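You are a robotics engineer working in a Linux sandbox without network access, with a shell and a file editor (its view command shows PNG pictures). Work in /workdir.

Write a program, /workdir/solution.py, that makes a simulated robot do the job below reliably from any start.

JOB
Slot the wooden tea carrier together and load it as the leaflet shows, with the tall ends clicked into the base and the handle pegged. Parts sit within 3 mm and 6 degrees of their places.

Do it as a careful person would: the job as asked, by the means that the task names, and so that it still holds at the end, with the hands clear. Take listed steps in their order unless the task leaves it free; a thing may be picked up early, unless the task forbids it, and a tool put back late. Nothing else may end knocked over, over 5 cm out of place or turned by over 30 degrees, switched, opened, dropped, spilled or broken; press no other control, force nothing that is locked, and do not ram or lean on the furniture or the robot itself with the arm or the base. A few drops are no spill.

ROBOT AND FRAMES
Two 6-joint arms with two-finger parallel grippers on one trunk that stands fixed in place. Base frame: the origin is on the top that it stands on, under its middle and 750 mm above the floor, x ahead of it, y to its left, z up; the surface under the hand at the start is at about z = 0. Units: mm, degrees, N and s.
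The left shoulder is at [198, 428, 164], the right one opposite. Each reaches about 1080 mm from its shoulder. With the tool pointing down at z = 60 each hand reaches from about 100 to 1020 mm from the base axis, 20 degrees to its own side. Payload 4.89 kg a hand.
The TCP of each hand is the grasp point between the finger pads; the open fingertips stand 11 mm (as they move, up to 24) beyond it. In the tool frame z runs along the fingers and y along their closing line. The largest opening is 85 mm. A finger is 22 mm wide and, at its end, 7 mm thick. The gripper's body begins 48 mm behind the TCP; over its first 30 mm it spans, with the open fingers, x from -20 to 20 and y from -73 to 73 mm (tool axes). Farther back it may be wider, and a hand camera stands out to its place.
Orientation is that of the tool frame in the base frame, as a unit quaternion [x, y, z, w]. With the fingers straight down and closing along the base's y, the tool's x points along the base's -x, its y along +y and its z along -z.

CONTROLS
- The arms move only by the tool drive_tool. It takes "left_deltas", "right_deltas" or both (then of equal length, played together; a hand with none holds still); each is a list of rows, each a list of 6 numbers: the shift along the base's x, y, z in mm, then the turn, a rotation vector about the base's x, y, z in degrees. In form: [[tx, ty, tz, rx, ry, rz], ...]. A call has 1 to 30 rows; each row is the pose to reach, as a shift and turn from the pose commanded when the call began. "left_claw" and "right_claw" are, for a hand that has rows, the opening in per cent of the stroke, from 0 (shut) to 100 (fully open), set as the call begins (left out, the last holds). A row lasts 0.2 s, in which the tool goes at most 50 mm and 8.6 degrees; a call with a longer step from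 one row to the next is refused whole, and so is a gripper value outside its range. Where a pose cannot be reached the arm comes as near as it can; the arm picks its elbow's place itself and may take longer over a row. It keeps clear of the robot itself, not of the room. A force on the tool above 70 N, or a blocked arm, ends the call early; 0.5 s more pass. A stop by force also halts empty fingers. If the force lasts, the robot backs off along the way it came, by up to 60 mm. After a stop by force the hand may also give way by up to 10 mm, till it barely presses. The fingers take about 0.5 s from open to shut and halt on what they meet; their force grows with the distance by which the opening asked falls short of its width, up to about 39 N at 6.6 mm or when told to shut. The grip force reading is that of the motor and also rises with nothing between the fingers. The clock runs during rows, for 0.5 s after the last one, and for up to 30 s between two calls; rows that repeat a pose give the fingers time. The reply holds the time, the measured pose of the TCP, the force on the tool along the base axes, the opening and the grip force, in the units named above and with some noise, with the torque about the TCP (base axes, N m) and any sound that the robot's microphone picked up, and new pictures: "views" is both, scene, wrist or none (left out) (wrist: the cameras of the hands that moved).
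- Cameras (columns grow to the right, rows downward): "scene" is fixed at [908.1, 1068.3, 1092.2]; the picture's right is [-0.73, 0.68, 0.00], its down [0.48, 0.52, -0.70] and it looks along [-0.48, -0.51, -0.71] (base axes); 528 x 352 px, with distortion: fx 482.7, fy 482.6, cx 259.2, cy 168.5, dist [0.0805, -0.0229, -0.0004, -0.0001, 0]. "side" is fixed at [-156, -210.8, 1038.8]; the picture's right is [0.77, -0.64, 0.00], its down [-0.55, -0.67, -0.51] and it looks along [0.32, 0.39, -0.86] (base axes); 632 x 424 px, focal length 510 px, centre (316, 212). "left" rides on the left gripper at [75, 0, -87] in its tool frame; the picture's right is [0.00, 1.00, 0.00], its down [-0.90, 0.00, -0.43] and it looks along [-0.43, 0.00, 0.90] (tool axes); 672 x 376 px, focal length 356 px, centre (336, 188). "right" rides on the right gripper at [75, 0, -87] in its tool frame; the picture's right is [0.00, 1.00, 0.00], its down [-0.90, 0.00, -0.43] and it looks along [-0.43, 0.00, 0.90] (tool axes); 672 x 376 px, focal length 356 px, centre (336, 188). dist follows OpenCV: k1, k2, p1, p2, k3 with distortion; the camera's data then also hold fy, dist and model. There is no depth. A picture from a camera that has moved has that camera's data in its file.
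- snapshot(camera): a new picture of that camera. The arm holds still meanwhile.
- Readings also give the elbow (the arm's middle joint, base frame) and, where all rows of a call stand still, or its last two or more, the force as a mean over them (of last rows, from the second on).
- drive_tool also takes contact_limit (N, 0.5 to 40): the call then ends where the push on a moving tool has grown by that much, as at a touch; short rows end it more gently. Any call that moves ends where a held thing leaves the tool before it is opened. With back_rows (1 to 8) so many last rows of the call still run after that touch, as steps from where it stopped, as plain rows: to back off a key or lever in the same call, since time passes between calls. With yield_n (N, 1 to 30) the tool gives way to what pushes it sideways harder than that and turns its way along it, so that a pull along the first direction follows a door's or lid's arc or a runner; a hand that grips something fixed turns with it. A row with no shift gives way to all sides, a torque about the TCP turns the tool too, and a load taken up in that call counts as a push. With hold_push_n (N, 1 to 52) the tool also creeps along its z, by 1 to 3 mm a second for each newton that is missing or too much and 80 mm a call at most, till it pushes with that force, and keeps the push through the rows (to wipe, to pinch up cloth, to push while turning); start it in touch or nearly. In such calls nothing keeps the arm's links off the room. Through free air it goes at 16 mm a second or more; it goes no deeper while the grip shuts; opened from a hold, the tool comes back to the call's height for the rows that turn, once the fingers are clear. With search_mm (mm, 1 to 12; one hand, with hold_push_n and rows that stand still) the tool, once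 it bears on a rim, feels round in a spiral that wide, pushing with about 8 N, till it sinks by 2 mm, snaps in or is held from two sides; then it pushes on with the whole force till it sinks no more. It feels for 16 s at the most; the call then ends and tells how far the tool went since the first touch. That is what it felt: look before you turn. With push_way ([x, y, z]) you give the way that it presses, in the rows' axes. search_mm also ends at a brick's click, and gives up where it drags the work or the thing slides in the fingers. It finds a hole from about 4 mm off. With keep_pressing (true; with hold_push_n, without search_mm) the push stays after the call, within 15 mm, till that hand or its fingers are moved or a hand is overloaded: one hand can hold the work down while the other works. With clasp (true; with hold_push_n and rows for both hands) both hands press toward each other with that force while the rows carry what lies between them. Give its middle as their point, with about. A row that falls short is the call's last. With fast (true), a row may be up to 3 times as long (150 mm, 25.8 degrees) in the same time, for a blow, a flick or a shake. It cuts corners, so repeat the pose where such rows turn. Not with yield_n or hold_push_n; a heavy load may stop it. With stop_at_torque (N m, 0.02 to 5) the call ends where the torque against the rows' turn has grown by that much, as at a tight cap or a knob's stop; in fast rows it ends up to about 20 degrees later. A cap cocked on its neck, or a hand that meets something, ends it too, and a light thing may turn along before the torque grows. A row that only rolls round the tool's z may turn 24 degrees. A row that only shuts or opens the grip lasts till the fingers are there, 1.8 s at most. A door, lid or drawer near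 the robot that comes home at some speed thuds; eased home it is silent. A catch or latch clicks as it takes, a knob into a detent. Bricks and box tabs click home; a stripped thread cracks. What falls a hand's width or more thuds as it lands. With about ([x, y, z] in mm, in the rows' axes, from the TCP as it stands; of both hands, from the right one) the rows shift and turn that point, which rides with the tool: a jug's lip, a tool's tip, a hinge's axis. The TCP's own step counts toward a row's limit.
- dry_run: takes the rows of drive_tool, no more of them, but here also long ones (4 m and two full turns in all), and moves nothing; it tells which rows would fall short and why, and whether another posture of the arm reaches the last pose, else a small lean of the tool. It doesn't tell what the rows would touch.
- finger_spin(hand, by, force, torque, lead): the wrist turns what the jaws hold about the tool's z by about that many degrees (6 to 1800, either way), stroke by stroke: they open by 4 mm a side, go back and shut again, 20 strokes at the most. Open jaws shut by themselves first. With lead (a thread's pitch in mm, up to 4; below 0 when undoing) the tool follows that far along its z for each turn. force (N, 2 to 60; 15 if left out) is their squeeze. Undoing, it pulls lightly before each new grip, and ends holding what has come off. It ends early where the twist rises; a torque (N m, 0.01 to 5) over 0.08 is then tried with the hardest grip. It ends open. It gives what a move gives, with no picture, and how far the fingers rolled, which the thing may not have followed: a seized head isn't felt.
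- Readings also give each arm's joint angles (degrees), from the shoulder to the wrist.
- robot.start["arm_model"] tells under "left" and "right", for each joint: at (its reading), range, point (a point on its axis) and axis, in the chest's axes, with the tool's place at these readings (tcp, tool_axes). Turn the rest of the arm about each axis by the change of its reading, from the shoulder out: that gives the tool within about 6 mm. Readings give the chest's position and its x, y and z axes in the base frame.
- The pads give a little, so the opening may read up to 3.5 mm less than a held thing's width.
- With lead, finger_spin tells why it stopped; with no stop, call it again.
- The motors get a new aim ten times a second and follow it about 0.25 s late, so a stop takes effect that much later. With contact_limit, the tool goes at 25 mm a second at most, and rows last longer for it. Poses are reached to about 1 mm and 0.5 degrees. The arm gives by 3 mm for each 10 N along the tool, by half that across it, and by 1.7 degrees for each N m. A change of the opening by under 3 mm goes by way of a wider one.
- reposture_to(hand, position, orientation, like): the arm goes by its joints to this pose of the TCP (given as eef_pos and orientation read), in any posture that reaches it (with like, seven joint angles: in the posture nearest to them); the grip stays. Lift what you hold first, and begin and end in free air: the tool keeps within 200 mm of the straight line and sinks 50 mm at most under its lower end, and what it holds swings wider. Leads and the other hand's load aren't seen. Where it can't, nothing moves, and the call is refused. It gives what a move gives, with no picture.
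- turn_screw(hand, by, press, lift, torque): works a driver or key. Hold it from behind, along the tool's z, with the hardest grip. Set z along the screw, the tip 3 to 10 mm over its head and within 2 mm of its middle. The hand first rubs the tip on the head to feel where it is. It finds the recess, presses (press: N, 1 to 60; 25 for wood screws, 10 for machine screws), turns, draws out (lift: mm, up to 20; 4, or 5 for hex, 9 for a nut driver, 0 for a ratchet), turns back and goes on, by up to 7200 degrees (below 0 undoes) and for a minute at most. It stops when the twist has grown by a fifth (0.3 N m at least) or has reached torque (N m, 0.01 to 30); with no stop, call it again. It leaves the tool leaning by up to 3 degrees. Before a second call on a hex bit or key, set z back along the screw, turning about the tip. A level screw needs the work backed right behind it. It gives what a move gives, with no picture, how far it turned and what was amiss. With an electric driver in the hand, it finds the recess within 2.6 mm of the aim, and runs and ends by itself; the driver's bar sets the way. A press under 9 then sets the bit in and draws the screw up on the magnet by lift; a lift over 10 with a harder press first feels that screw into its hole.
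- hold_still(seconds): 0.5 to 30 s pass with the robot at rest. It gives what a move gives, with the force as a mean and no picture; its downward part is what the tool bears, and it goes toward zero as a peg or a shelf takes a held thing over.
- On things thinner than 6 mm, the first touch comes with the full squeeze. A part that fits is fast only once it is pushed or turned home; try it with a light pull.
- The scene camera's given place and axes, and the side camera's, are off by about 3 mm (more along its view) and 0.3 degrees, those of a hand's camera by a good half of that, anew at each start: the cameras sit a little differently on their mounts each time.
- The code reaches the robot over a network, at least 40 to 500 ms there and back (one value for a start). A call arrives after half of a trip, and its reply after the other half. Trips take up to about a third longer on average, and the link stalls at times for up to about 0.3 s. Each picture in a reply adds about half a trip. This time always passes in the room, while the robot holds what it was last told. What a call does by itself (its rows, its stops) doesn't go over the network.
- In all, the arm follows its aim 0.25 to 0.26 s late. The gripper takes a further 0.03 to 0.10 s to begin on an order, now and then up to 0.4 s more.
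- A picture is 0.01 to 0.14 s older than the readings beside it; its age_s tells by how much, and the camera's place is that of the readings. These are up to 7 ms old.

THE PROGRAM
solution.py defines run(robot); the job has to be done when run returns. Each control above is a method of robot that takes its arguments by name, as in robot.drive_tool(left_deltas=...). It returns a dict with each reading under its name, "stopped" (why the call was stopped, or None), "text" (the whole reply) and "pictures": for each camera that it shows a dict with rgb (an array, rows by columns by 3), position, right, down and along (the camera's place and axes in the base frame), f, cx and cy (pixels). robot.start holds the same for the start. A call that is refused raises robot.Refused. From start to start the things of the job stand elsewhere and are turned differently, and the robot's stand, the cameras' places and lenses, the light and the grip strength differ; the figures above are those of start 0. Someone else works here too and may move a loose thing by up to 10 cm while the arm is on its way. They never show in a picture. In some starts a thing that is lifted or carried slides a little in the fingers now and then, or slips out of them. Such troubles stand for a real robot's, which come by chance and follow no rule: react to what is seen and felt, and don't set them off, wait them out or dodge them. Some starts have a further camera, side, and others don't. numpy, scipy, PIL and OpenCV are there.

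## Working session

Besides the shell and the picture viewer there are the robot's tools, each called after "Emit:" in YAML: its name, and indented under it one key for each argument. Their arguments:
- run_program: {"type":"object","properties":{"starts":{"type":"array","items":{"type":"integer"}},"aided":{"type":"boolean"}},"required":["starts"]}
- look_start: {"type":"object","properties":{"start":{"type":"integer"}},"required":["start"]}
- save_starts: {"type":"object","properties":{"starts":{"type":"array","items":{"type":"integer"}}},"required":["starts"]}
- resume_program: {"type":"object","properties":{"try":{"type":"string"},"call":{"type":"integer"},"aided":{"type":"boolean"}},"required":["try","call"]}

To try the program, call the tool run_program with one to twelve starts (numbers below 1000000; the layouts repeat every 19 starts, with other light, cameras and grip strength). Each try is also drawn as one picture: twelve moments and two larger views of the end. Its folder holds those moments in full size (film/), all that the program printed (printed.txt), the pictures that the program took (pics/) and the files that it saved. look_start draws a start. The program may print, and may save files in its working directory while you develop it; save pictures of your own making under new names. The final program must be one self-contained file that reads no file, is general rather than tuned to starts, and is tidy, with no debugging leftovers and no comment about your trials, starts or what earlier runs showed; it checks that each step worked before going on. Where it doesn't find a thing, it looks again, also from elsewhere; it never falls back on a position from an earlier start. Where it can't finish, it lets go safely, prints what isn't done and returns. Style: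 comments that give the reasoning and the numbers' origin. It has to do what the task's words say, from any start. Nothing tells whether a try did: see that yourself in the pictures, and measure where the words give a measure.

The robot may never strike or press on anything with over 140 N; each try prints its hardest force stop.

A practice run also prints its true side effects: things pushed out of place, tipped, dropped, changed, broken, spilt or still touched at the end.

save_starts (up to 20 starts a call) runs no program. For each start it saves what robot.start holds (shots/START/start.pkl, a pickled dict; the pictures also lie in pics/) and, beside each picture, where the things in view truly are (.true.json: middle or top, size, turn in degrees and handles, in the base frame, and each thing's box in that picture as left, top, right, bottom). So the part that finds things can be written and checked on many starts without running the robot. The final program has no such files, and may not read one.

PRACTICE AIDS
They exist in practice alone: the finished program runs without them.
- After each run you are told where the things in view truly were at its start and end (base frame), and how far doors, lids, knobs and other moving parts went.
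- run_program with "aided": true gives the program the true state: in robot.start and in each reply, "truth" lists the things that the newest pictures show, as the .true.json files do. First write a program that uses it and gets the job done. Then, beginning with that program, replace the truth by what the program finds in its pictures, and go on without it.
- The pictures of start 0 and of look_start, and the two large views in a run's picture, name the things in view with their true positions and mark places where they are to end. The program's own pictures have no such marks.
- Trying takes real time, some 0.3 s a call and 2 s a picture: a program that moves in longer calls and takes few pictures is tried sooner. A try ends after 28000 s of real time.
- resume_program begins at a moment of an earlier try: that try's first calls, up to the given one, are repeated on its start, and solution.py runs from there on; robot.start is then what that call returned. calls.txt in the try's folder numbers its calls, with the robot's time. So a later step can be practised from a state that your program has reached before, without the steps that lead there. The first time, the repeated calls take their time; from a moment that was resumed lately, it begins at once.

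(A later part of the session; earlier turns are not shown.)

```bash
cd /workdir; cat src/g_plan.py
```

```text
# ---------------------------------------------------------------------------------------------
# Choosing a hand and a grip for a move from the table to a place
# ---------------------------------------------------------------------------------------------

LEAN_COSTS = {0: 0, 15: 6, 30: 14, 45: 24, 60: 36, 75: 50}
SLANT = 50.0  # how far a hand goes along its fingers where it cannot come straight down


class Grip:
    """The tool's pose in a thing's frame, the width between the pads there, and the openings
    to come and to go with. The cheaper grips are preferred.

    With `slant` the hand comes along its fingers; with `inside` one of them goes into the thing.
    A `rough` grip does for picking up, but not for fitting.
    """

    def __init__(self, cost, tool, width, come, go, slant=False, inside=False, rough=False):
        self.cost, self.tool, self.width, self.come, self.go = cost, tool, width, come, go
        self.slant, self.inside, self.rough = slant, inside, rough


def leans(most):
    """(cost, lean) up to the given one, either way."""
    return [(cost, side * lean) for lean, cost in LEAN_COSTS.items() if lean <= most
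            for side in ((1, -1) if lean else (1,))]


def pinch(x, y, yaw, lean, floor, top, width):
    """The tool pose that has the pads' lowest corner at the height `floor`, and the part of
    the 22 mm pads that is below `top` centred on (x, y)."""
    side, rise = np.sign(lean) or 1, (top - floor) / 2
    sine, cosine = np.sin(np.radians(abs(lean))), np.cos(np.radians(lean))
    # Where the pads' section at half that height begins and ends, from the corner toward the wrist.
    ends = (max(-rise * cosine / (sine + 1e-9), (rise * sine - 22) / cosine), rise * sine / cosine)
    tool = tool_at(0, 0, 0, 0, lean)
    corner = apply(tool, (11 * side, 0, fingertip(width)))
    return pose(x, y, 0, yaw) @ moved(tool, (side * np.mean(ends), 0, floor) - corner)


@functools.cache
def grips_for(shape):
    """The grips by which a part can be fitted."""
    def on_board(floor, places):
        return [Grip(cost + abs(x) / 4, pinch(x, 0, yaw, lean, floor, floor + 30, 8), 8, 24, 16)
                for x in places for yaw in (0, 180) for cost, lean in leans(30)]

    def on_wall(radius, top, width):
        """One finger inside. Its flat pad bridges the wall's curve, which adds 2.7 mm."""
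        return [Grip(cost + extra, pinch(0, radius - width / 2, yaw, lean, top - depth, top, width),
                     width, 22, 13, inside=True)
                for extra, depth in ((0, 18), (3, 13)) for yaw in (0, 180) for cost, lean in leans(15)]

    def across(extra, floor, top, width, x=0, yaw=0):
        return [Grip(extra + cost, pinch(x, 0, yaw, lean, floor, top, width), width, width + 18, width + 9)
                for cost, lean in leans(60)]

    def by_tips(floor, top, width):
        """Keeps the hand as far as can be from what stands behind the thing."""
        return [Grip(20 + cost, pinch(-5 * np.sign(lean), 0, 0, lean, floor, top, width), width,
                     width + 18, width + 9, slant=True) for cost, lean in leans(75) if abs(lean) >= 45]

    if shape is TALL_END:  # the pads bear above and below the window
        return on_board(94, [0])
    if shape is CROSS:     # the tips stay 8 mm above the rack
        return on_board(21, [0, -37, 37])
    if shape in (CENTRE, RAIL):
        return on_board(18, [0, -12, 12] + ([-76, 76] if shape is RAIL else []))
    if shape is BAR:       # by the 31 mm that stay outside the tall end, or by the middle
        return [Grip(cost + extra, pinch(x, 0, yaw, lean, floor, 14, 18), 18, 34, 28)
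                for extra, floor in ((0, -2), (10, 2))  # on its rack, or on the table
                for x in (-137, 0) for yaw in (0, 180) for cost, lean in leans(30)]
    if shape is PEG:       # off the pads' middle, which else would rub on the tall end
        # A hand that takes a lying peg leans one way then, and the other way at the hole.
        lying = [Grip(40 + abs(lean - 45), inv(LYING) @ pinch(4, 0, yaw, side * lean, 1.5, 15, 15), 15, 30, 24)
                 for yaw, side in ((0, -1), (180, 1)) for lean in (45, 35, 55)]
        return across(0, 27, 50, 15, -3) + across(0, 27, 50, 15, 3) + by_tips(27, 50, 15) + lying
    if shape is CUP:       # fingers round a cup would meet the tall end or the bar
        return on_wall(27.5, 68, 5.9) + across(10, 47, 68, 55) + by_tips(47, 68, 55)
    if shape is POT:
        return on_wall(27, 58, 6.2) + across(10, 37, 58, 54) + by_tips(37, 58, 54)
    if shape is CREAMER:   # beside the spout
        return [grip for yaw in (0, 180) for turn in (0, -22, 22, -44, 44)
                for grip in across(abs(turn) / 3, 53, 74, 43, yaw=yaw + turn)]
    return across(0, 12.5, 27, 15) + by_tips(12.5, 27, 15)


def hands_apart(shape, tool, gap):
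    """(gap, grip, turn) for the proper grips that leave room for a hand that holds the thing
    at `tool` and then draws back; the cheapest first."""
    def swept(tools, opening):
        balls = hand_balls(round(opening))[::2]
        return np.vstack([np.c_[apply(T, balls[:, :3]), balls[:, 3]] for T in tools])[None]

    first = swept([tool, tool @ pose(z=-SLANT)], gap)
    options = [(gaps_between(first, swept([turn @ grip.tool], grip.come))[0], grip, turn)
               for grip in grips_for(shape) for turn in same_looking(shape)[::3 if shape.round else 1]]
    return sorted((option for option in options if option[0] > ROBOT_MARGIN),
                  key=lambda option: option[1].cost - min(option[0], 50))


@functools.cache
def rough_grips(shape):
    """Grips from all sides, for a thing that has fallen. A site is a frame whose y is the line on
    which the pads shut, with the width there and how far the tips may reach past that line."""
    half, height = shape.high[0] - 12, 52 if shape is TALL_END else shape.high[2]
    if shape.round:
        waists = {CUP: ((52, 55), (14, 47)), POT: ((44, 54), (14, 54)), CREAMER: ((60, 43), (16, 53)),
                  LID: ((19, 15), (6, 54)), PEG: ((37, 15), (10, 7.4))}[shape]
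        sites = [(pose(z=z, yaw=yaw), width, (9, 4)) for z, width in waists
                 for yaw in range(0, 180 if shape is CREAMER else 1, 30)]
    elif shape is BAR:
        sites = [(pose(x, 0, 7, roll=roll), width, (5,)) for x in (0, 70) for roll, width in ((0, 18), (90, 14))]
    else:  # one that lies flat offers only its edges, 8 mm high
        places = np.linspace(0, half, 4)
        sites = [(pose(x, 0, z), 8, (10,)) for x in places for z in (10, height - 10)]
        sites += [(pose(x, 0, height / 2, roll=90), height, (2.5,)) for x in places]
        sites += [(pose(z=113, yaw=90), 48, (2.5,))] if shape is TALL_END else []
    grips = []
    for site, width, bites in sites:
        for yaw, lean, bite in itertools.product((0, 180), range(0, 360, 30), bites):
            tool, come = site @ tool_at(0, 0, 0, yaw, lean) @ pose(z=bite - fingertip(width)), width + 18
            balls = hand_balls(round(come))
            if np.min(shape.distance(apply(tool, balls[:, :3])) - balls[:, 3]) > 2:
                # What stands firm is set upright if it is held from its top; else it is handed over.
                upright = shape in (BAR, *CROCKERY) and tool[2, 2] < -0.4
                onward = 0 if upright else 20 if hands_apart(shape, tool, come) else 80
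                cost = onward + 2 * (bites[0] - bite) + abs(site[0, 3]) / 10
                grips.append(Grip(cost, tool, width, come, come, rough=True))
    return grips


def touches():
    """Shut fingers on a tall end's top, as grips; some stand aside for a peg's head."""
    return [Grip(cost, pinch(0, y, yaw, lean, 134, 135, 0), 0, 0, 0) for yaw in (0, 90, 180, 270)
            for y, most in ((0, 30), (5, 0)) for cost, lean in leans(most)]


def same_looking(shape):
    """The turns after which a thing is as it was."""
    if shape is CREAMER:
        return [np.eye(4)]
    return [pose(yaw=yaw) for yaw in range(0, 360, 15 if shape.round else 180)]


class Place:
    """A part's pose on its host and the poses on its way there, in the host's frame. It may be
    let go `drop` mm above."""

    def __init__(self, host, at, way, cost=0, drop=0):
        self.host, self.at, self.way, self.cost, self.drop = host, at, way, cost, drop

    @property
    def pose(self):
        return self.host.pose @ self.at


def lifted(tool, gap, load=None):
    """The tool pose straight above from which hand and load pass over everything."""
    points = apply(tool, hand_balls(round(gap))[:, :3])
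    if load:
        points = np.vstack([points, apply(tool @ load[1], load[0].balls[:, :3])])
    return moved(tool, max(OVER_ALL + 5 - points[:, 2].min(), 5) * Z)


class Plan:
    """Who takes a thing how, and to which place. The turns are from same_looking."""

    def __init__(self, arm, thing, grip, turn_in=HERE, place=None, turn_out=HERE):
        self.arm, self.thing, self.grip = arm, thing, grip
        self.turn_in, self.place, self.turn_out = turn_in, place, turn_out

    @property
    def grasp(self):
        return self.thing.pose @ self.turn_in @ self.grip.tool

    @property
    def entry(self):
        """The tool's pose just short of the thing."""
        if self.grip.slant or self.thing.fallen:
            return self.grasp @ pose(z=-SLANT)
        tips = apply(self.grasp, hand_balls(round(self.grip.come))[:, :3])[:, 2].min()
        return moved(self.grasp, (self.thing.balls[:, 2].max() + 18 - tips) * Z)

    @property
    def goal(self):
        return self.place.pose @ self.turn_out

    @property
    def hold(self):
        """The thing's pose in the tool frame: as measured once it is held."""
        return self.arm.grip if self.arm.held else inv(self.grip.tool)

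    def way(self):
        """The thing's poses from the start of its way to the place."""
        return [self.place.host.pose @ T @ self.turn_out for T in (*self.place.way, self.place.at)]

    def tools(self):
        return [T @ inv(self.hold) for T in self.way()]

    def taking(self, under):
        """The runs down to the thing and up with it, off the things under it."""
        thing, grip, tool, entry = self.thing, self.grip, self.grasp, self.entry
        load = thing.shape, inv(grip.tool)
        return [Run([lifted(entry, grip.come), entry, tool], grip.come,
                    gripped=[thing] if grip.inside or not thing.fallen else [], margin=1.5),
                Run([tool, entry, lifted(entry, grip.width, load)], grip.width, load, [thing], under, margin=1)]

    def putting(self):
        """The runs into the place and away from it."""
        *way, end = self.tools()
        end, load = moved(end, self.place.drop * Z), (self.thing.shape, self.hold)
        return [Run([lifted(way[0], self.grip.width, load), *way, end], self.grip.width, load,
                    [self.thing], self.place.host.group, margin=1.5),
                Run([end, lifted(end, self.grip.go)], self.grip.go, gripped=[self.thing], margin=1.5)]


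class Planner:
    """Finds the cheapest plans, away from the tool poses at which an arm has had trouble."""

    def __init__(self, rig):
        self.rig, self.shunned = rig, []

    def cheapest(self, plans, runs_of, extras, bound):
        """(cost, plan) of the best of plans that share arm, thing and grip; (inf, None) if none
        is below the bound. Short joint moves are preferred, and room to spare."""
        def tightness(slack):
            return np.where(slack < rig.least_slack(arm), np.inf, 2.5 * np.maximum(8 - slack, 0))

        rig, arm, best = self.rig, plans[0].arm, (np.inf, None)
        post, runs = rig.post(rig.other(arm)), [runs_of(plan) for plan in plans]
        ends = [first.poses[-1] for first, _ in runs]
        angles = arm.solve(ends)
        costs = extras + 0.02 * norm(angles - arm.q) + 0.03 * np.maximum(np.abs(angles[:, 5]) - 120, 0)
        for tool in (tool for who, tool in self.shunned if who is arm):
            costs += [np.interp(norm(delta(tool, end)), (0, 25, 100, 150), (60, 20, 10, 0)) for end in ends]
        # The pose in which the two runs meet tells the least that each plan can cost.
        least, live = np.full(len(plans), np.inf), costs < bound
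        if live.any():
            slack = np.min([rig.slack(arm, angles[live], run, post) for run in runs[0]], 0)
            least[live] = costs[live] + tightness(slack)
        for k in np.argsort(least):
            if least[k] >= min(bound, best[0] - 3):
                break
            cost = costs[k] + tightness(rig.room_for(arm, runs[k], post))
            if cost < min(bound, best[0]) and any(True for _ in rig.rests_for(arm, runs[k])):
                best = cost, plans[k]
        return best

    def best_put(self, arm, thing, grip, places, bound=np.inf):
        plans = [Plan(arm, thing, grip, HERE, place, turn) for place in places
                 for turn in same_looking(thing.shape)]
        return self.cheapest(plans, Plan.putting, np.array([plan.place.cost for plan in plans]), bound)

    def choose(self, things, places, bound=np.inf):
        """The cheapest plan that takes one of the things to one of the places, or None. Without
        places, it is a plan that just picks the thing up, by a rough grip."""
        best, grips_of = None, rough_grips if places is None else grips_for
        under = {thing: self.rig.touching(thing) for thing in things}
        options = [(grip, thing) for thing in things for grip in grips_of(thing.shape)]
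        for grip, thing in sorted(options, key=lambda option: option[0].cost):
            plans = [Plan(None, thing, grip, turn) for turn in same_looking(thing.shape)]
            slants = np.array([180 - tilt_of(plan.grasp) for plan in plans])
            extras = grip.cost + np.where(slants < 80, thing.fallen * slants / 4, np.inf)
            for arm in self.rig.arms if extras.min() < bound else ():
                cost, plan = self.cheapest([Plan(arm, thing, grip, plan.turn_in) for plan in plans],
                                           lambda plan: plan.taking(under[thing]), extras, bound)
                more, put = self.best_put(arm, thing, grip, places, bound - cost) if plan and places else (0, plan)
                if put:
                    plan.place, plan.turn_out = put.place, put.turn_out
                    bound, best = cost + more, plan
        return best

    def meeting(self, giver, grip, places):
        """Plans for one hand to hold its thing out in free air, and for the other to take it from
        there to one of the places; or None."""
        rig, taker, thing, own = self.rig, self.rig.other(giver), giver.held, inv(giver.grip)
        poses = twist(np.c_[rig.random.uniform((230, -200, 270), (380, 200, 380), (6000, 3)),
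                            Rotation.random(6000, rig.random).as_rotvec(degrees=True)]) @ pose(*-thing.shape.middle)
        first = giver.solve(poses @ own)
        for _, proper, turn in hands_apart(thing.shape, own, grip.come)[:10]:
            take = self.best_put(taker, thing, proper, places)[1]
            if take is None:
                continue
            take.turn_in = turn
            second = taker.solve(poses @ turn @ proper.tool)
            # Both hands should point down as nearly as they can, with the wrists far from their ends.
            costs = (60 * np.maximum((poses @ own)[:, 2, 2], (poses @ turn @ proper.tool)[:, 2, 2])
                     + 0.1 * (np.abs(first[:, 5]) + np.abs(second[:, 5])) + 0.03 * norm(first - giver.q))
            for k in np.argsort(costs)[:min(40, np.isfinite(costs).sum())]:
                out, tool = poses[k] @ own, poses[k] @ turn @ proper.tool
                giving = Run([out @ pose(z=-SLANT), out], grip.come, margin=TRAVEL_MARGIN)
                taking = Run([tool @ pose(z=-2 * SLANT), tool], proper.come, margin=TRAVEL_MARGIN)
                if (rig.room_for(giver, [giving], taker.bare_balls(second[k], proper.come)[0]) > 2
                        and rig.room_for(taker, [taking], giver.bare_balls(first[k], grip.come)[0]) > 2
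                        and rig.slack(giver, first[k], partner=rig.post(taker))[0] > 10):
                    return Plan(giver, thing, grip, place=Place(GROUND, poses[k], [poses[k]])), take
        return None

    def in_place(self, thing, host, at, grips):
        """A plan to grasp a thing where it stands and take it to a pose on its host, or None."""
        place, least, best = Place(host, at, [inv(host.pose) @ thing.pose]), np.inf, None
        for grip, arm in itertools.product(sorted(grips, key=lambda grip: grip.cost), self.rig.arms):
            cost, plan = self.best_put(arm, thing, grip, [place], least - grip.cost)
            if plan:
                plan.turn_in = plan.turn_out
                least, best = cost + grip.cost, plan
        return best

    def slots(self, thing):
        """The free places for a board or the bar on its rack."""
        if thing.shape is BAR:
            return [Place(rack, pose(z=BAR_REST), [pose(z=BAR_REST + 20)])
                    for rack in self.rig.things if rack.shape is BAR_RACK]
        return [Place(rack, at, [moved(at, 26 * Z), moved(at, 18 * Z)])
                for kit in KITS for shape, at in kit.members[1:] if shape is thing.shape
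                for rack in self.rig.things if rack.shape is kit.shape
                if all(abs((inv(rack.pose) @ other.pose)[1, 3] - at[1, 3]) > 10 for other in rack.group[1:])]

    def spots(self, thing, posture=HERE, count=8):
        """Places on the open table, well within both arms' reach, where a thing can be set down."""
        shape, rig = thing.shape, self.rig
        others = [other for other in rig.things + KEEP_OUT if other is not thing]
        grid = np.array([(x, y, 0) for x in range(120, 581, 20) for y in range(-500, 601, 20)], float)
        near, far = np.sort([norm(grid[:, :2] - arm.hub[:2]) for arm in rig.arms], 0)
        reach = 0.2 * np.maximum(280 - near, 0) + 0.05 * np.maximum(far - 850, 0) + 0.01 * norm(grid - thing.middle)
        posture = moved(posture, -np.r_[apply(posture, shape.middle)[:2], apply(posture, shape.corners)[:, 2].min()])
        some = shape.balls[::1 + len(shape.balls) // 24]
        places, drop = [], 4 if shape is BAR or tilt_of(posture) > 1 else 0  # the fingers may reach lower
        for yaw in [0] if len(same_looking(shape)) > 2 and tilt_of(posture) < 1 else range(0, 360, 45):
            centres = grid[:, None] + apply(pose(yaw=yaw) @ posture, some[:, :3])
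            room = gaps_to(others, np.insert(centres, 3, some[:, 3], 2), 80)
            costs = np.where(room < 12, np.inf, 0.3 * np.maximum(70 - room, 0) + reach)
            for _ in range(count):
                k = costs.argmin()
                if np.isfinite(costs[k]):
                    at = pose(*grid[k], yaw) @ posture
                    places.append(Place(GROUND, at, [moved(at, 20 * Z)], costs[k], drop))
                    costs[norm(grid - grid[k]) < 110] = np.inf
        return places

    def relay(self, thing, places, bound):
        """A plan to a spot on the table from which another grip or hand can take a thing on."""
        spots, start = self.spots(thing), thing.pose
        for _ in range(4):
            plan = self.choose([thing], spots, bound) if spots else None
            if plan is None:
                return None
            thing.pose = plan.goal
            onward = self.choose([thing], places, bound)
            thing.pose = start
            if onward:
                return plan
            spots.remove(plan.place)
        return None

    def ways_up(self, things, places, bound):
        """Yields plans, or None, to take one of the things toward one of the places: the simplest
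        first, and what has fallen before the rest, since it may be in the way."""
        for thing in (thing for thing in things if thing.fallen):
            yield self.choose([thing], places, bound)
            yield self.choose([thing], None, bound)
        standing = [thing for thing in things if not thing.fallen]
        yield self.choose(standing, places, bound)
        yield from (self.relay(thing, places, bound) for thing in standing if thing.shape not in BOARDS)

    def ways_down(self, arm, grip, places, tries):
        """Yields lists of plans, or None, for the held thing: to one of the places, else back on
        its rack or on the table to be taken anew, else to the other hand. At last it is just laid
        down with the fingers pointing at the table."""
        def put(places):
            plan = self.best_put(arm, thing, grip, places)[1] if places else None
            return plan and [plan]

        thing = arm.held
        if tries < 2 and not grip.rough:
            yield put(places)
        if abs(grip.tool[2, 1]) < 0.5:  # else one finger would be under it
            yield put(self.slots(thing))
            yield put([] if thing.shape in BOARDS else self.spots(thing))
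        if tries < 4 and places:
            yield self.meeting(arm, grip, places)
        yield put(self.spots(thing, FINGERS_DOWN @ arm.grip))
```

```bash
cd /workdir; sed -n 1,340p src/h_job.py
```

```text
# ---------------------------------------------------------------------------------------------
# The job
# ---------------------------------------------------------------------------------------------

CELL_X, CELL_Y = 76.0, 37.0  # the middles of the cells between the boards
BAR_LEVEL = GROOVE_FLOOR + WINDOW - 8  # the windows' sill
CARRIER_TOP = GROOVE_FLOOR + 134
FACES = 149 + END_GROOVE + 4, 149 - END_GROOVE + 4  # how far from home the bar meets the tall ends
ORDER = [TALL_END] * 2 + [CROSS] * 2 + [CENTRE] + [RAIL] * 2 + [BAR] + [PEG] * 2 + [CUP] * 4 + [POT, CREAMER, LID]
PUSH = {TALL_END: 16, CROSS: 8, CENTRE: 10, RAIL: 10, LID: 3}  # the catch takes at 9 N
FAIR = 150     # the cost of a plan above which other ways are tried first
PATIENCE = 10  # troubles in a row before the work is given up


def places_for(shape, carrier):
    """The places of a kind of part, as the leaflet shows them. Each way starts where the part
    is still some 10 mm clear of everything, for it to be measured there."""
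    base = carrier[0]

    def host(kind):
        return next(thing for thing in carrier if thing.shape is kind)

    def from_above(on, at, *heights, **options):
        return Place(on, at, [moved(at, height * Z) for height in heights], **options)

    def past_bar(on, at, height, last=6):
        """A 55 mm thing would graze the bar, so it keeps 4 mm further out till it is below."""
        _, y, foot = (inv(base.pose) @ on.pose @ at)[:3, 3]
        out = 4 * np.sign(y) * on.pose[:3, :3].T @ base.pose[:3, 1]
        under = BAR_LEVEL - 4 - foot - height
        return Place(on, at, [moved(at, shift) for shift in (
            out + (CARRIER_TOP + 10 - foot) * Z, out + under * Z, (under - 3) * Z, last * Z)])

    far = 1 if base.pose[0, 1] > 0 else -1  # the side of the carrier away from the robot
    if shape in (TALL_END, CROSS):
        groove = END_GROOVE if shape is TALL_END else CROSS_GROOVE
        return [from_above(base, pose(x, 0, GROOVE_FLOOR, 90), 24, 15) for x in (-groove, groove)]
    if shape is CENTRE:  # it has 2 mm of room at either end between the tall ends
        return [from_above(base, pose(0, 0, BASE_TOP), CARRIER_TOP + 12 - BASE_TOP, 46)]
    if shape is RAIL:
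        return [from_above(base, pose(0, y, BASE_TOP), 56, 46) for y in (-RAIL_NOTCH, RAIL_NOTCH)]
    if shape is BAR:  # from either end, 1 mm above the sills
        at = pose(0, 0, BAR_LEVEL)
        return [Place(base, at, [moved(at, (FACES[0] + 15) * end * X + Z)], drop=1) for end in (-1, 1)]
    if shape is PEG:  # once half its shaft is in, it drops home by itself
        return [from_above(host(BAR), pose(x, 0, 14 - PEG_SHAFT), 46, cost=cost, drop=drop)
                for x in (-PEG_HOLE, PEG_HOLE) for cost, drop in ((0, 0), (15, 11))]
    if shape is CUP:
        return [past_bar(base, pose(x, y, BASE_TOP), 68) for x in (-CELL_X, CELL_X) for y in (-CELL_Y, CELL_Y)]
    if shape is POT:
        return [past_bar(base, pose(0, far * CELL_Y, BASE_TOP), 58)]
    if shape is CREAMER:  # the spout points outward
        return [past_bar(base, pose(0, -far * CELL_Y, BASE_TOP, -90 * far), 42)]
    return [past_bar(host(POT), pose(z=58 - 6.5), 10, 11)]  # the lid's plug sinks 6.5 mm into the pot


class Hands:
    """The single moves: taking a thing up, fitting it into its place, and letting it go."""

    def __init__(self, rig, eyes):
        self.rig, self.eyes = rig, eyes
        self.watchers = []  # the arms whose cameras are on the joint that is being made

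    def arrive(self, arm, runs_of, group):
        """Takes the hand to the start of its runs, and finds the things that they lead to."""
        def start():
            return runs_of()[0].poses[0]

        self.rig.travel(arm, start(), runs_of())
        if group and (not self.eyes.locate(arm, group) or norm(delta(arm.tool, start())) > 15):
            self.rig.travel(arm, start(), runs_of())

    def grasp(self, plan, runs_of):
        """Shuts the fingers on a thing, after a last look from just short of it. Returns the
        thing's pose in the tool frame."""
        rig, arm, thing = self.rig, plan.arm, plan.thing
        rig.open(arm, plan.grip.come)
        self.arrive(arm, runs_of, thing.group)
        rig.line(arm, moved(plan.entry, max(arm.tool[2, 3] - plan.entry[2, 3], 0) * Z), plan.entry)
        views = [self.eyes.look(arm)]
        if not self.eyes.confirm(thing.group, views, 3) and not thing.fallen:  # that may lie half hidden
            raise Missing(thing.group)
        if len(thing.group) > 1:  # it has some play in its rack or its place
            fit(views, [Body([thing], [1, 1, 0, 0, 0, 1] if thing.shape.round else [0.3, 0.3, 0, 1, 0, 0.2])],
                rig.things)
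        return self.shut_on(plan)

    def shut_on(self, plan):
        """Goes by feel from the entry to the grasp and shuts the fingers; backs off if that fails."""
        rig, arm, thing, grip = self.rig, plan.arm, plan.thing, plan.grip
        rig.settle(arm, plan.entry, within=0.8)
        entry, grasp = arm.aim, plan.grasp
        try:
            if rig.feel(arm, grasp @ inv(plan.entry) @ entry, 5) and norm(delta(arm.tool, grasp)[:3]) > 2:
                raise Trouble(f"the fingers met something on their way to the {thing.name}")
            rig.drive(arm, [arm.aim], 0)
            if abs(arm.gap - grip.width) > (4 if thing.shape.round else 2.5):
                raise Trouble(f"the fingers shut to {arm.gap:.0f} mm on the {thing.name}, not to {grip.width:.0f}")
        except Trouble:
            rig.open(arm, grip.come)
            rig.feel(arm, entry, 8, 8)
            raise
        # The pads centre the thing and square it to themselves; the rest stays as it was seen.
        return twist(untwist(inv(arm.tool) @ grasp) * (1, 0, 1, 0, 1, 0)) @ inv(grip.tool)

    def take(self, plan):
        rig, arm, thing = self.rig, plan.arm, plan.thing
        grip = self.grasp(plan, lambda: plan.taking(rig.touching(thing)))
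        entry = plan.entry @ inv(plan.grasp) @ arm.aim
        arm.hold(thing, grip)
        thing.leave()
        rig.line(arm, entry, speed=15)
        rig.line(arm, lifted(arm.aim, arm.gap, arm.load))

    def hand_over(self, give, take):
        """One hand holds a thing out; the other looks at it and takes it."""
        rig, giver, taker, thing = self.rig, give.arm, take.arm, give.thing
        thing.fallen = True
        self.arrive(giver, give.putting, [])
        rig.open(taker, take.grip.come)
        views = self.watch(give) + self.watch(give, from_above=True)
        self.measure(give, [self.eyes.look(giver)] + views)
        for back in (SLANT, 0):
            # Its own camera alone tells the taker where the thing is by its own readings.
            fit(views, [Body([thing], [2] * 6, thing.pose @ pose(*thing.shape.middle))], rig.things)
            giver.grip = inv(giver.tool) @ thing.pose
            run = Run([take.entry @ pose(z=-back), take.grasp], take.grip.come)
            if rig.room_for(taker, [run], giver.bare_balls(giver.q, give.grip.come)[0]) < -4:
                raise NoWay(f"the {thing.name} is not held so that the {taker.name} hand can take it")
            if back:
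                rig.travel(taker, run.poses[0], alone=True)
                views.append(self.eyes.look(taker))
        rig.line(taker, take.entry)
        taker.hold(thing, self.shut_on(take))
        giver.held = None
        rig.open(giver, give.grip.come)
        rig.line(giver, giver.aim @ pose(z=-SLANT), speed=15)

    def watch(self, plan, from_above=False):
        """A list with the other hand's picture of the held part and its joint. The holding hand's
        own camera lies in the plane in which a part can slide between the pads, and sees little
        of that."""
        arm, thing = plan.arm, plan.thing
        points = np.vstack([apply(thing.pose, thing.shape.box), apply(plan.goal, thing.shape.middle)])
        if thing.shape is PEG:  # only its shaft shows from the side
            points = apply(thing.pose, beads((0, 0, 12), (0, 0, -20), 8))
        if thing.shape is BAR:  # from its leading half to the tall end ahead
            ahead = (plan.goal[:3, 3] - plan.way()[0][:3, 3]) @ thing.pose[:3, 0]
            points = apply(thing.pose, [(x * np.sign(ahead), y, z) for x in (30, 230)
                                        for y in (-40, 40) for z in (-60, 20)])
        across = np.degrees(np.arctan2(arm.tool[1, 1], arm.tool[0, 1]))
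        downs, headings = ((80, 70, 60, 45), (90, 270)) if from_above else ((35, 45, 55), (0, 180))
        views = self.eyes.view_of([self.rig.other(arm)], points, (280, 340, 400, 470), downs,
                                  across + np.array(headings), [thing], plan.putting())
        self.watchers = [arm] + [view.arm for view in views]
        return views

    def pictures(self):
        return [self.eyes.look(arm) for arm in self.watchers]

    def measure(self, plan, views, pushed=0):
        """Fits the held part and what it goes into together, to views of both; the first is the
        holding hand's. What the cameras and the arms' readings are off by then drops out. The
        carrier may have been pushed lengthwise by so many mm."""
        things, arm, held, host = self.rig.things, plan.arm, plan.thing, plan.place.host
        mounts = mounts_for(views, arm)
        play = 1.5 if held.shape in CROCKERY else 0.15  # a round wall rocks between flat pads
        swing = 3 if len(views) > 1 or held.shape in BOARDS else 0.5
        slide = 3 if len(views) > 1 or held.shape is not PEG else 0.2  # dark between the pads
        part = Body([held], [slide, play, slide, play, swing, 0.15], arm.tool)
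        bodies = [] if host is GROUND else [levelled([thing for thing in host.group if thing is not held])]
        if pushed:
            scan(views[1:] or views, bodies[0], things, [pushed, 4, 0, 0, 0, 2])
        if bodies:
            fit(views, bodies, things, mounts, (3, 2))
        if slide > 1:
            find_in_hand(views, part, things)
        fit(views, [*bodies, part], things, mounts, (3, 2, 1, 0.5))
        if host.shape in (BAR, POT):  # these lie loose in the carrier
            fit(views, [Body([host], [3, 1 if host.shape is BAR else 3, 0.3, 0.1, 0.1, 0.3])], things)
        arm.grip = inv(arm.tool) @ held.pose

    def clicked(self, plan):
        """Whether the held part is a tall end whose catch has taken."""
        host = plan.place.host
        return (plan.thing.shape is TALL_END and host.shape is BASE
                and self.rig.clicks > sum(thing.shape is TALL_END for thing in host.group))

    def lower(self, plan):
        """Lowers the held part into its place by feel. Returns whether it got home."""
        rig, arm, shape = self.rig, plan.arm, plan.thing.shape
        way, foot = plan.tools()[:-1], arm.grip[:3, 3]
        joint = shape in PUSH and plan.place.host is not GROUND

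        def short():
            return plan.thing.pose[2, 3] - plan.goal[2, 3]

        if shape in (CENTRE, *CROCKERY) and len(way) > 1:
            rig.settle(arm, way[0], foot, 0.8)
        if any(rig.feel(arm, tool, 2.5) for tool in way[1:]):  # a harder touch turns it in the pads
            return False
        rig.settle(arm, way[-1], foot, 0.5)
        touched = rig.feel(arm, moved(arm.aim, -(short() + 8) * Z), 5 if joint else 2.5, 2)
        if not joint:
            return touched and short() < 8  # whatever else it could stand on is much higher
        search = {"search_mm": 3} if short() > 2.5 else {}
        rig.drive(arm, [arm.aim] * (2 if search else 5), hold_push_n=PUSH[shape], push_way=[0, 0, -1], **search)
        if shape is TALL_END and plan.place.host.shape is BASE:
            return self.clicked(plan)
        if short() < 6:  # it may have slid in the pads instead of going in
            self.measure(plan, self.pictures())
        return short() < 3 and tilt_of(inv(plan.goal) @ plan.thing.pose) < (4 if shape is LID else 1.5)

    def slide(self, plan):
        """Slides the bar through both windows in stages. A miss would push the light carrier
        along almost unfelt, so each stage is looked at, from the side and from above."""
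        rig, arm, misses = self.rig, plan.arm, 0
        for _ in range(14):
            start, home = plan.tools()
            home = moved(home, plan.place.drop * Z)
            way = unit(home[:3, 3] - start[:3, 3])
            short = (home[:3, 3] - arm.tool[:3, 3]) @ way
            if short < 3 or misses > 3:
                if abs(short) < 3:
                    rig.settle(arm, home)
                return misses <= 3
            tip = apply(arm.grip, (149 * np.sign(plan.thing.pose[:3, 0] @ way), 0, 7))
            face = next((face for face in FACES if -9 < short - face < 6), None)
            if face:  # it has not gone in
                misses, stop = misses + 1, face + 12
            else:
                rig.settle(arm, moved(home, -short * way), tip)
                stops = FACES[0] - 15, 150, FACES[1] + 12, FACES[1] - 15
                stop = next((stop for stop in stops if stop < short - 8), 0)
            rig.feel(arm, moved(arm.aim, (short - stop) * way), 3, 1.5 if stop + 15 in FACES else 6)
            views = self.watch(plan, from_above=True) + self.watch(plan)
            self.measure(plan, [self.eyes.look(arm)] + views, pushed=16)
        return False

    def peg(self, plan):
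        """Tries for the hole in hops, first along the pads, where the peg may have slid. Rubbing
        about for it would drag the bar along."""
        rig, arm = self.rig, plan.arm
        start, home = plan.tools()
        along, height = unit(np.cross(home[:3, 1], Z)), start[2, 3] - home[2, 3]
        for a, b in ((0, 0), (3, 0), (-3, 0), (0, 2.2), (0, -2.2), (6, 0), (-6, 0)):
            above = moved(home, a * along + b * np.cross(Z, along) + height * Z)
            if not rig.feel(arm, above, 3):
                rig.settle(arm, above, arm.grip[:3, 3], 0.6)
                # 8 N let the tip's chamfer find the hole; the rest of the way is free.
                rig.feel(arm, moved(arm.aim, (PEG_SHAFT - 12 - height) * Z), 8, 2)
            short = arm.tool[2, 3] - home[2, 3]
            if short < PEG_SHAFT - 9:
                if not plan.place.drop:
                    rig.feel(arm, moved(arm.aim, -(short + 4) * Z), 4, 2)
                return True
            height = short + 4
            rig.line(arm, moved(arm.aim, 4 * Z))
        return False

    def back_out(self, plan):
        """Takes the held part back along its way, by feel."""
        *way, home = plan.tools()
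        for tool in way[::-1]:
            if norm(tool[:3, 3] - home[:3, 3]) > norm(plan.arm.tool[:3, 3] - home[:3, 3]) + 1:
                self.rig.feel(plan.arm, tool, 6, 8)

    def put(self, plan):
        """Takes the held part to the start of its way, measures it there and fits it, a few times
        if need be."""
        rig, arm, thing, host = self.rig, plan.arm, plan.thing, plan.place.host
        fitting = self.lower
        if host.group[0].shape is BASE:
            fitting = {BAR: self.slide, PEG: self.peg}.get(thing.shape, fitting)
        self.arrive(arm, plan.putting, [] if host is GROUND else host.group)
        # It may have slid down in the pads by some 20 mm, so the end of its descent is felt.
        start = plan.tools()[0]
        rig.line(arm, moved(start, np.clip(arm.tool[2, 3] - start[2, 3], 0, 18) * Z), speed=30)
        for _ in range(3):
            if rig.feel(arm, plan.tools()[0], 3, 6) and not self.clicked(plan):
                rig.feel(arm, moved(arm.aim, 10 * Z), 3)
            if self.clicked(plan):
                break
            views = self.watch(plan, from_above=True) if fitting == self.slide else []
            views += self.watch(plan)
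            self.measure(plan, [self.eyes.look(arm)] + views)
            if rig.room_for(arm, plan.putting()) < rig.least_slack(arm):
                raise NoWay(f"there is no room to put the {thing.name} in as it is held")
            if fitting(plan):
                break
            self.back_out(plan)
        else:
            raise Trouble(f"the {thing.name} does not go into its place")
        thing.pose, thing.fallen = plan.goal, tilt_of(plan.goal) > 1
        if host is not GROUND:
            thing.join(host)
        self.let_go(plan)

    def let_go(self, plan):
        rig, arm = self.rig, plan.arm
        arm.held = None
        rig.open(arm, plan.grip.go)
        rig.line(arm, moved(arm.aim, 30 * Z), speed=10)
        rig.line(arm, lifted(arm.aim, arm.gap))

    def draw(self, plan, load):
        """Grasps a thing where it stands, and slides it to its goal along with the rest of the load."""
        rig, arm = self.rig, plan.arm
        hold = self.grasp(plan, plan.putting)
        start, target = arm.tool, plan.goal @ inv(hold)
        target[2, 3] = start[2, 3]
        if not rig.feel(arm, target @ inv(start) @ arm.aim, 12, 3):  # the carrier slides at under 6 N
            rig.settle(arm, target, hold[:3, 3])
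        change = arm.tool @ inv(start)
        for thing in load:
            thing.pose = change @ thing.pose
        levelled(plan.thing.group)
        self.let_go(plan)

    def centre(self, plan):
        """Slides a piece of crockery to the middle of its place. It shifts as the pads shut on it,
        so it is watched meanwhile."""
        rig, arm, thing = self.rig, plan.arm, plan.thing
        arm.hold(thing, self.grasp(plan, plan.putting))
        try:
            self.watch(plan)
            for _ in range(3):
                self.measure(plan, self.pictures())
                off = inv(thing.pose) @ plan.goal
                turn = yaw_of(off) if thing.shape is CREAMER else 0
                if norm(off[:2, 3]) < 0.7 and abs(turn) < 1.5:
                    break
                target = moved(thing.pose @ pose(yaw=turn), (plan.goal - thing.pose)[:3, 3] * (1, 1, 0))
                rig.feel(arm, target @ inv(thing.pose) @ arm.aim, 6, 2)
        finally:
            self.let_go(plan)

    def press(self, plan):
```

```bash
cd /workdir; sed -n 340,680p src/h_job.py
```

```text
    def press(self, plan):
        """Presses a tall end back into its catch, with shut fingers on its top."""
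        rig, arm = self.rig, plan.arm
        rig.drive(arm, [arm.aim], 0)
        self.arrive(arm, plan.putting, plan.thing.group)
        rig.line(arm, moved(plan.grasp, 8 * Z))
        if rig.feel(arm, moved(arm.aim, -14 * Z), 4, 2):
            rig.drive(arm, [arm.aim] * 5, hold_push_n=12, push_way=[0, 0, -1])
        rig.line(arm, lifted(arm.aim, 0))

    def peg_top(self, plan):
        """How far the top of a peg is above its proper height, as the shut fingers feel it."""
        rig, arm = self.rig, plan.arm
        tips = apply(arm.aim, [(x, 0, fingertip(0)) for x in (-9, 9)])
        lowest = tips[tips[:, 2] < tips[:, 2].min() + 2].mean(0)
        tool = moved(arm.aim, apply(plan.goal, (0, 0, 50)) - lowest)
        rig.drive(arm, [arm.aim], 0)
        rig.line(arm, moved(tool, (arm.aim[2, 3] - tool[2, 3]) * Z))
        rig.feel(arm, moved(tool, -8 * Z), 3, 2)
        height = arm.tool[2, 3] - tool[2, 3]
        rig.line(arm, lifted(arm.aim, 0))
        return height

    def rise(self):
        """After a trouble, takes both hands straight up into free air, by feel."""
        for arm in self.rig.arms:
            for _ in range(3):
                top = lifted(arm.tool, arm.gap, arm.load)
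                if top[2, 3] < arm.tool[2, 3] + 8 or not self.rig.feel(arm, top, 8, 8):
                    break


class Job:
    """Works through the leaflet, and finds a way on after each trouble."""

    def __init__(self, robot):
        self.rig = Rig(robot)
        self.eyes, self.planner = Eyes(self.rig), Planner(self.rig)
        self.hands = Hands(self.rig, self.eyes)
        self.plan, self.puts = None, 0  # the plan in hand, and the tries to put its thing down
        self.places = {}  # for each thing in the carrier, its place in the base's frame
        self.errors = {}  # for those that lie loose in it, how far off they were last seen
        self.mended = collections.Counter()  # how often each thing was pressed or set right
        self.lost = []    # what is Missing and has to be found again
        self.inspected = False

    @property
    def carrier(self):
        return next((thing.group for thing in self.rig.things if thing.shape is BASE), [])

    @property
    def holder(self):
        return next((arm for arm in self.rig.arms if arm.held), None)

    def fitted(self, *shapes):
        return [thing for thing in self.carrier if thing.shape in shapes]

    def loose(self, shape):
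        return [thing for thing in self.rig.things if thing.shape is shape and thing not in self.carrier]

    def to_do(self):
        """The parts that are not yet in the carrier, in the leaflet's order."""
        shapes = list(ORDER)
        for thing in self.carrier[1:]:
            shapes.remove(thing.shape)
        return shapes

    def to_mend(self):
        """The things in the carrier that need a hand again, the least tried first. Which tall
        end has let go cannot be heard. Half the tolerance is left for the error of seeing."""
        ends = self.fitted(TALL_END)
        things = ends if self.rig.clicks < len(ends) else []
        things += [thing for thing, error in self.errors.items() if error > 0.55]
        return sorted((thing for thing in things if self.mended[thing] < 3), key=self.mended.__getitem__)

    def free_places(self, shape):
        return [place for place in places_for(shape, self.carrier)
                if all(norm((place.pose - thing.pose)[:3, 3]) > 25 for thing in self.fitted(shape))]

    # --- the steps ---

    def step(self):
        if self.lost:
            self.eyes.find_again(self.lost[0].group, self.lost[0].region)
            self.lost.pop(0)
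        elif self.holder:
            self.put_down()
        elif self.to_mend():
            self.mend(self.to_mend()[0])
        elif self.to_do():
            self.take_next()
        else:
            self.inspect()

    def take_next(self):
        rig, shape = self.rig, self.to_do()[0]
        # The first tall end is a handle by which the carrier can be drawn to a better place.
        if len(self.carrier) == 2 and not self.roomy(0) and self.shift_carrier(lambda: self.roomy(12)):
            return
        things, places = self.loose(shape), self.free_places(shape)
        try:
            # Next to a column, the robot's own guard has the last word on how near a hand may go.
            for rig.robot_margin, bound in ((ROBOT_MARGIN, FAIR), (18, FAIR), (18, np.inf)):
                plan = next(filter(None, self.planner.ways_up(things, places, bound)), None)
                if plan:
                    self.plan, self.puts = plan, 0
                    self.hands.take(plan)
                    return
        finally:
            rig.robot_margin = ROBOT_MARGIN
        if not self.shift_carrier(lambda: self.planner.choose(things, self.free_places(shape))):
            raise NoWay(f"no hand can bring the {shape.name} to its place")

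    def roomy(self, spare):
        """Whether the arms can work round the carrier where it stands. A shoulder sweeps 222 mm
        wide at its height, and the bar needs a free way to one of the tall ends."""
        rig, (bar,) = self.rig, self.loose(BAR)
        corners = [(a * x, b * y, 0) for x, y in ((114, 28), (149, 9)) for a in (-1, 1) for b in (-1, 1)]
        corners = apply(self.carrier[0].pose, corners)[:, :2]
        if min(norm(corners - arm.hub[:2]).min() for arm in rig.arms) < 222 + spare:
            return False
        with rig.imagining(without=[thing for shape in BOARDS for thing in self.loose(shape)]):
            places = [place for place in self.free_places(BAR) if gaps_to(
                KEEP_OUT + rig.things, Thing(BAR, place.host.pose @ place.way[0]).balls[None])[0] > 6 + spare / 2]
            return places and any(self.planner.best_put(arm, bar, grip, places)[1] for arm in rig.arms
                                  for grip in grips_for(BAR) if grip.cost < 10 and grip.tool[0, 3] < -100)

    def shift_carrier(self, good):
        """Draws the carrier by a tall end to the nearest pose that is `good`, or else first takes
        a piece of crockery out of the way. Returns whether it could."""
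        rig, planner, base = self.rig, self.planner, self.carrier[0]
        others = [thing for thing in rig.things if thing not in self.carrier]
        crockery = [thing for thing in others if thing.shape in CROCKERY and not thing.fallen]
        fixed = KEEP_OUT + [thing for thing in others if thing not in crockery]
        body, start, options = Body(self.carrier), base.pose, []
        for end, far, heading, yaw in itertools.product(self.fitted(TALL_END), (15, 30, 50, 75, 100, 130, 160),
                                                        range(0, 360, 30), (0, -12, 12, -25, 25, -40, 40)):
            shift = pose(*far * pose(yaw=heading)[:2, 0], 0, yaw)
            way = sweep([end.pose, start @ shift @ self.places[end]], 20, 8) @ inv(self.places[end])
            balls = np.array([Thing(BASE, T).balls for T in way])

            def blocks(things, margin):
                gaps = gaps_to(things, balls)
                return gaps.min() < min(gaps[0], 10) - 0.5 or gaps[-1] < min(gaps[0], margin) - 0.5

            if not blocks(fixed, 12):
                in_way = [thing for thing in crockery if blocks([thing], 25)]
                options.append((far + 3 * abs(yaw) + 150 * len(in_way), end, shift, way, in_way))
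        patience = 40  # each test of a pose may take a few seconds
        for _, end, shift, way, in_way in sorted(options, key=lambda option: option[0]):
            with rig.imagining(without=in_way):
                body.place(way[-1])
                worth_it = good()
                body.place(start)
                plan = worth_it and planner.in_place(end, base, shift @ self.places[end], grips_for(TALL_END))
            patience -= len(self.carrier) > 2
            if plan and in_way:
                with rig.imagining(besides=[Thing(BASE, T) for T in way]):
                    spots = planner.spots(in_way[0])
                plan = spots and planner.choose(in_way[:1], spots)
            if plan:
                self.plan, self.puts = plan, 0
                if in_way:
                    self.hands.take(plan)
                else:
                    self.hands.draw(plan, self.carrier)
                    self.eyes.locate(plan.arm, self.carrier)
                    print("The carrier is drawn to where the arms have room.")
            if plan or not patience:
                return bool(plan)
        return False

    def put_down(self):
        """Takes the held thing where it was meant to go; if that has failed, the next best way."""
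        arm, plans, thing = self.holder, [self.plan], self.holder.held
        if self.puts or self.plan.place is None:
            due = self.to_do()[:1] == [thing.shape]
            ways = self.planner.ways_down(arm, self.plan.grip, self.free_places(thing.shape) if due else [], self.puts)
            plans = next(filter(None, ways), None)
        self.puts += 1
        if plans is None:
            raise Trouble(f"there is no room to put the {thing.name} down")
        self.plan = plans[0]
        if len(plans) > 1:
            try:
                self.hands.hand_over(*plans)
            finally:
                if self.holder is not arm:
                    self.plan, self.puts = plans[1], 0
            print(f"The {thing.name} is handed over.")
            return
        self.hands.put(self.plan)
        if thing in self.carrier:
            self.check(self.plan)
        elif thing.fallen:  # it will have toppled
            self.lost.append(Missing([thing]))

    def mend(self, thing):
        """Presses a tall end home again, or slides a loose thing to the middle of its place."""
        self.mended[thing] += 1
        grips = touches() if thing.shape is TALL_END else grips_for(thing.shape)
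        self.plan = self.planner.in_place(thing, self.carrier[0], self.places[thing], grips)
        if self.plan and thing.shape is TALL_END:
            self.hands.press(self.plan)
        elif self.plan and thing.shape is BAR:
            self.hands.draw(self.plan, [thing, *self.riders(thing)])
            self.review(thing, self.both_sides([thing]))
        elif self.plan:
            self.hands.centre(self.plan)
            self.review(thing, self.hands.pictures())

    # --- the checks ---

    def riders(self, thing):
        """What moves along with a thing in the carrier."""
        return self.fitted({BAR: PEG, POT: LID, LID: POT}.get(thing.shape))

    def check(self, plan):
        """Makes sure that the part just let go sits in its place. The boards were seen in their
        joints while they were held, and cannot leave them."""
        thing, host = plan.thing, plan.place.host
        self.places[thing] = self.places.get(host, HERE) @ plan.place.at @ plan.turn_out
        if thing.shape is PEG:
            height = self.hands.peg_top(plan)
            if abs(height) > 4:
                thing.leave()
                raise Missing([thing], f"the peg's top is felt {height:+.0f} mm off its height")
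        elif thing.shape not in BOARDS:
            self.review(thing, self.hands.pictures())
        print(f"The {thing.name} is in its place.")

    def error_of(self, thing, views):
        """How far a thing that lies loose in the carrier is off its place, as a share of the 3 mm
        and 6 degrees allowed; None if the views do not show it near there."""
        things, base = self.rig.things, self.carrier[0]
        fit(views, [levelled(self.carrier)], things, mounts_for(views, views[0].arm), (3, 2, 1, 0.5))
        goal, spout = base.pose @ self.places[thing], thing.shape is CREAMER
        body = Body([thing], [3, 3, 0.3, 0.1, 0.1, 5 if spout else 0.3], riders=self.riders(thing))
        body.place(goal)
        scan(views, body, things, [8, 2 if thing.shape is BAR else 8, 0, 0, 0, 20 * spout])
        fit(views, [body], things)
        off = inv(goal) @ thing.pose
        if support(views, [thing], things) > PRESENT:
            return max(norm(off[:3, 3]) / 3, abs(yaw_of(off)) / 6)
        body.place(goal)
        return None

    def review(self, thing, views):
        """Notes how well a loose thing sits. Bad news has to be borne out by a view of its own."""
        error = self.error_of(thing, views)
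        for extra, downs in enumerate(((75, 85, 60), (50, 40, 60))):
            if error is None or error > 0.55 and not extra:
                views = views + self.eyes.close_view([thing], downs)
                error = self.error_of(thing, views)
        self.errors[thing] = error
        if error is None:
            del self.errors[thing]
            thing.leave()
            raise Missing([thing], f"the {thing.name} is not seen in its place")

    def both_sides(self, things):
        across = yaw_of(self.carrier[0].pose) + 90
        return [view for turn in (0, 180) for view in self.eyes.close_view(things, (62, 72, 52), [across + turn])]

    def inspect(self):
        """Looks the loaded carrier over."""
        views = self.both_sides(self.carrier)
        if not self.eyes.confirm(self.carrier, views[:1]):
            raise Missing(self.carrier)
        for thing in self.fitted(BAR, CUP, CREAMER, LID):  # the lid hides the pot, and tells for it
            self.review(thing, views)
        self.inspected = True

    # --- the whole ---

    def learn_from(self, trouble):
        """What is missing has to be found, and a pose that gave trouble is shunned. A loose thing
        that the fingers have fumbled may have fallen over."""
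        plan = self.plan
        if isinstance(trouble, Missing):
            self.lost.append(trouble)
        elif plan and not self.lost and not self.holder:
            self.planner.shunned.append((plan.arm, plan.grasp))
            if not isinstance(trouble, NoWay) and len(plan.thing.group) == 1:
                plan.thing.fallen = True
                self.lost.append(Missing([plan.thing]))
        elif plan and not self.lost and plan.place:
            self.planner.shunned.append((plan.arm, plan.tools()[-1]))

    def work(self):
        self.eyes.survey()
        troubles, least_left, shaken = 0, len(ORDER), False
        while self.to_do() or self.to_mend() or not self.inspected:
            try:
                if shaken:
                    self.hands.rise()
                shaken = False
                self.step()
            except Trouble as trouble:
                print(f"Trouble: {trouble}.")
                troubles, shaken = troubles + 1, True
                if troubles > PATIENCE:
                    raise
                self.learn_from(trouble)
            if len(self.to_do()) < least_left:
                troubles, least_left = 0, len(self.to_do())

    def finish(self):
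        """Puts down what is still held, takes the hands clear and tells what is not done."""
        for _ in range(4):
            try:
                self.hands.rise()
                if self.holder:
                    self.puts = 4
                    self.put_down()
                break
            except Trouble as trouble:
                print(f"Trouble: {trouble}.")
        left = [f"{shape.name} not in its place" for shape in self.to_do()]
        left += [f"{thing.name} off its place" for thing, error in self.errors.items() if error > 1]
        if self.rig.clicks < len(self.fitted(TALL_END)):
            left.append("a tall end not clicked in")
        if not left and not self.inspected:
            left.append("the last look at the carrier")
        print("Not done: " + ", ".join(left) + "." if left else "The carrier is assembled and loaded.")


def run(robot):
    job = Job(robot)
    try:
        job.work()
    except Exception as trouble:  # whatever it was, the hands still have to let go safely
        print(f"Giving up: {trouble}.")
    job.finish()
```

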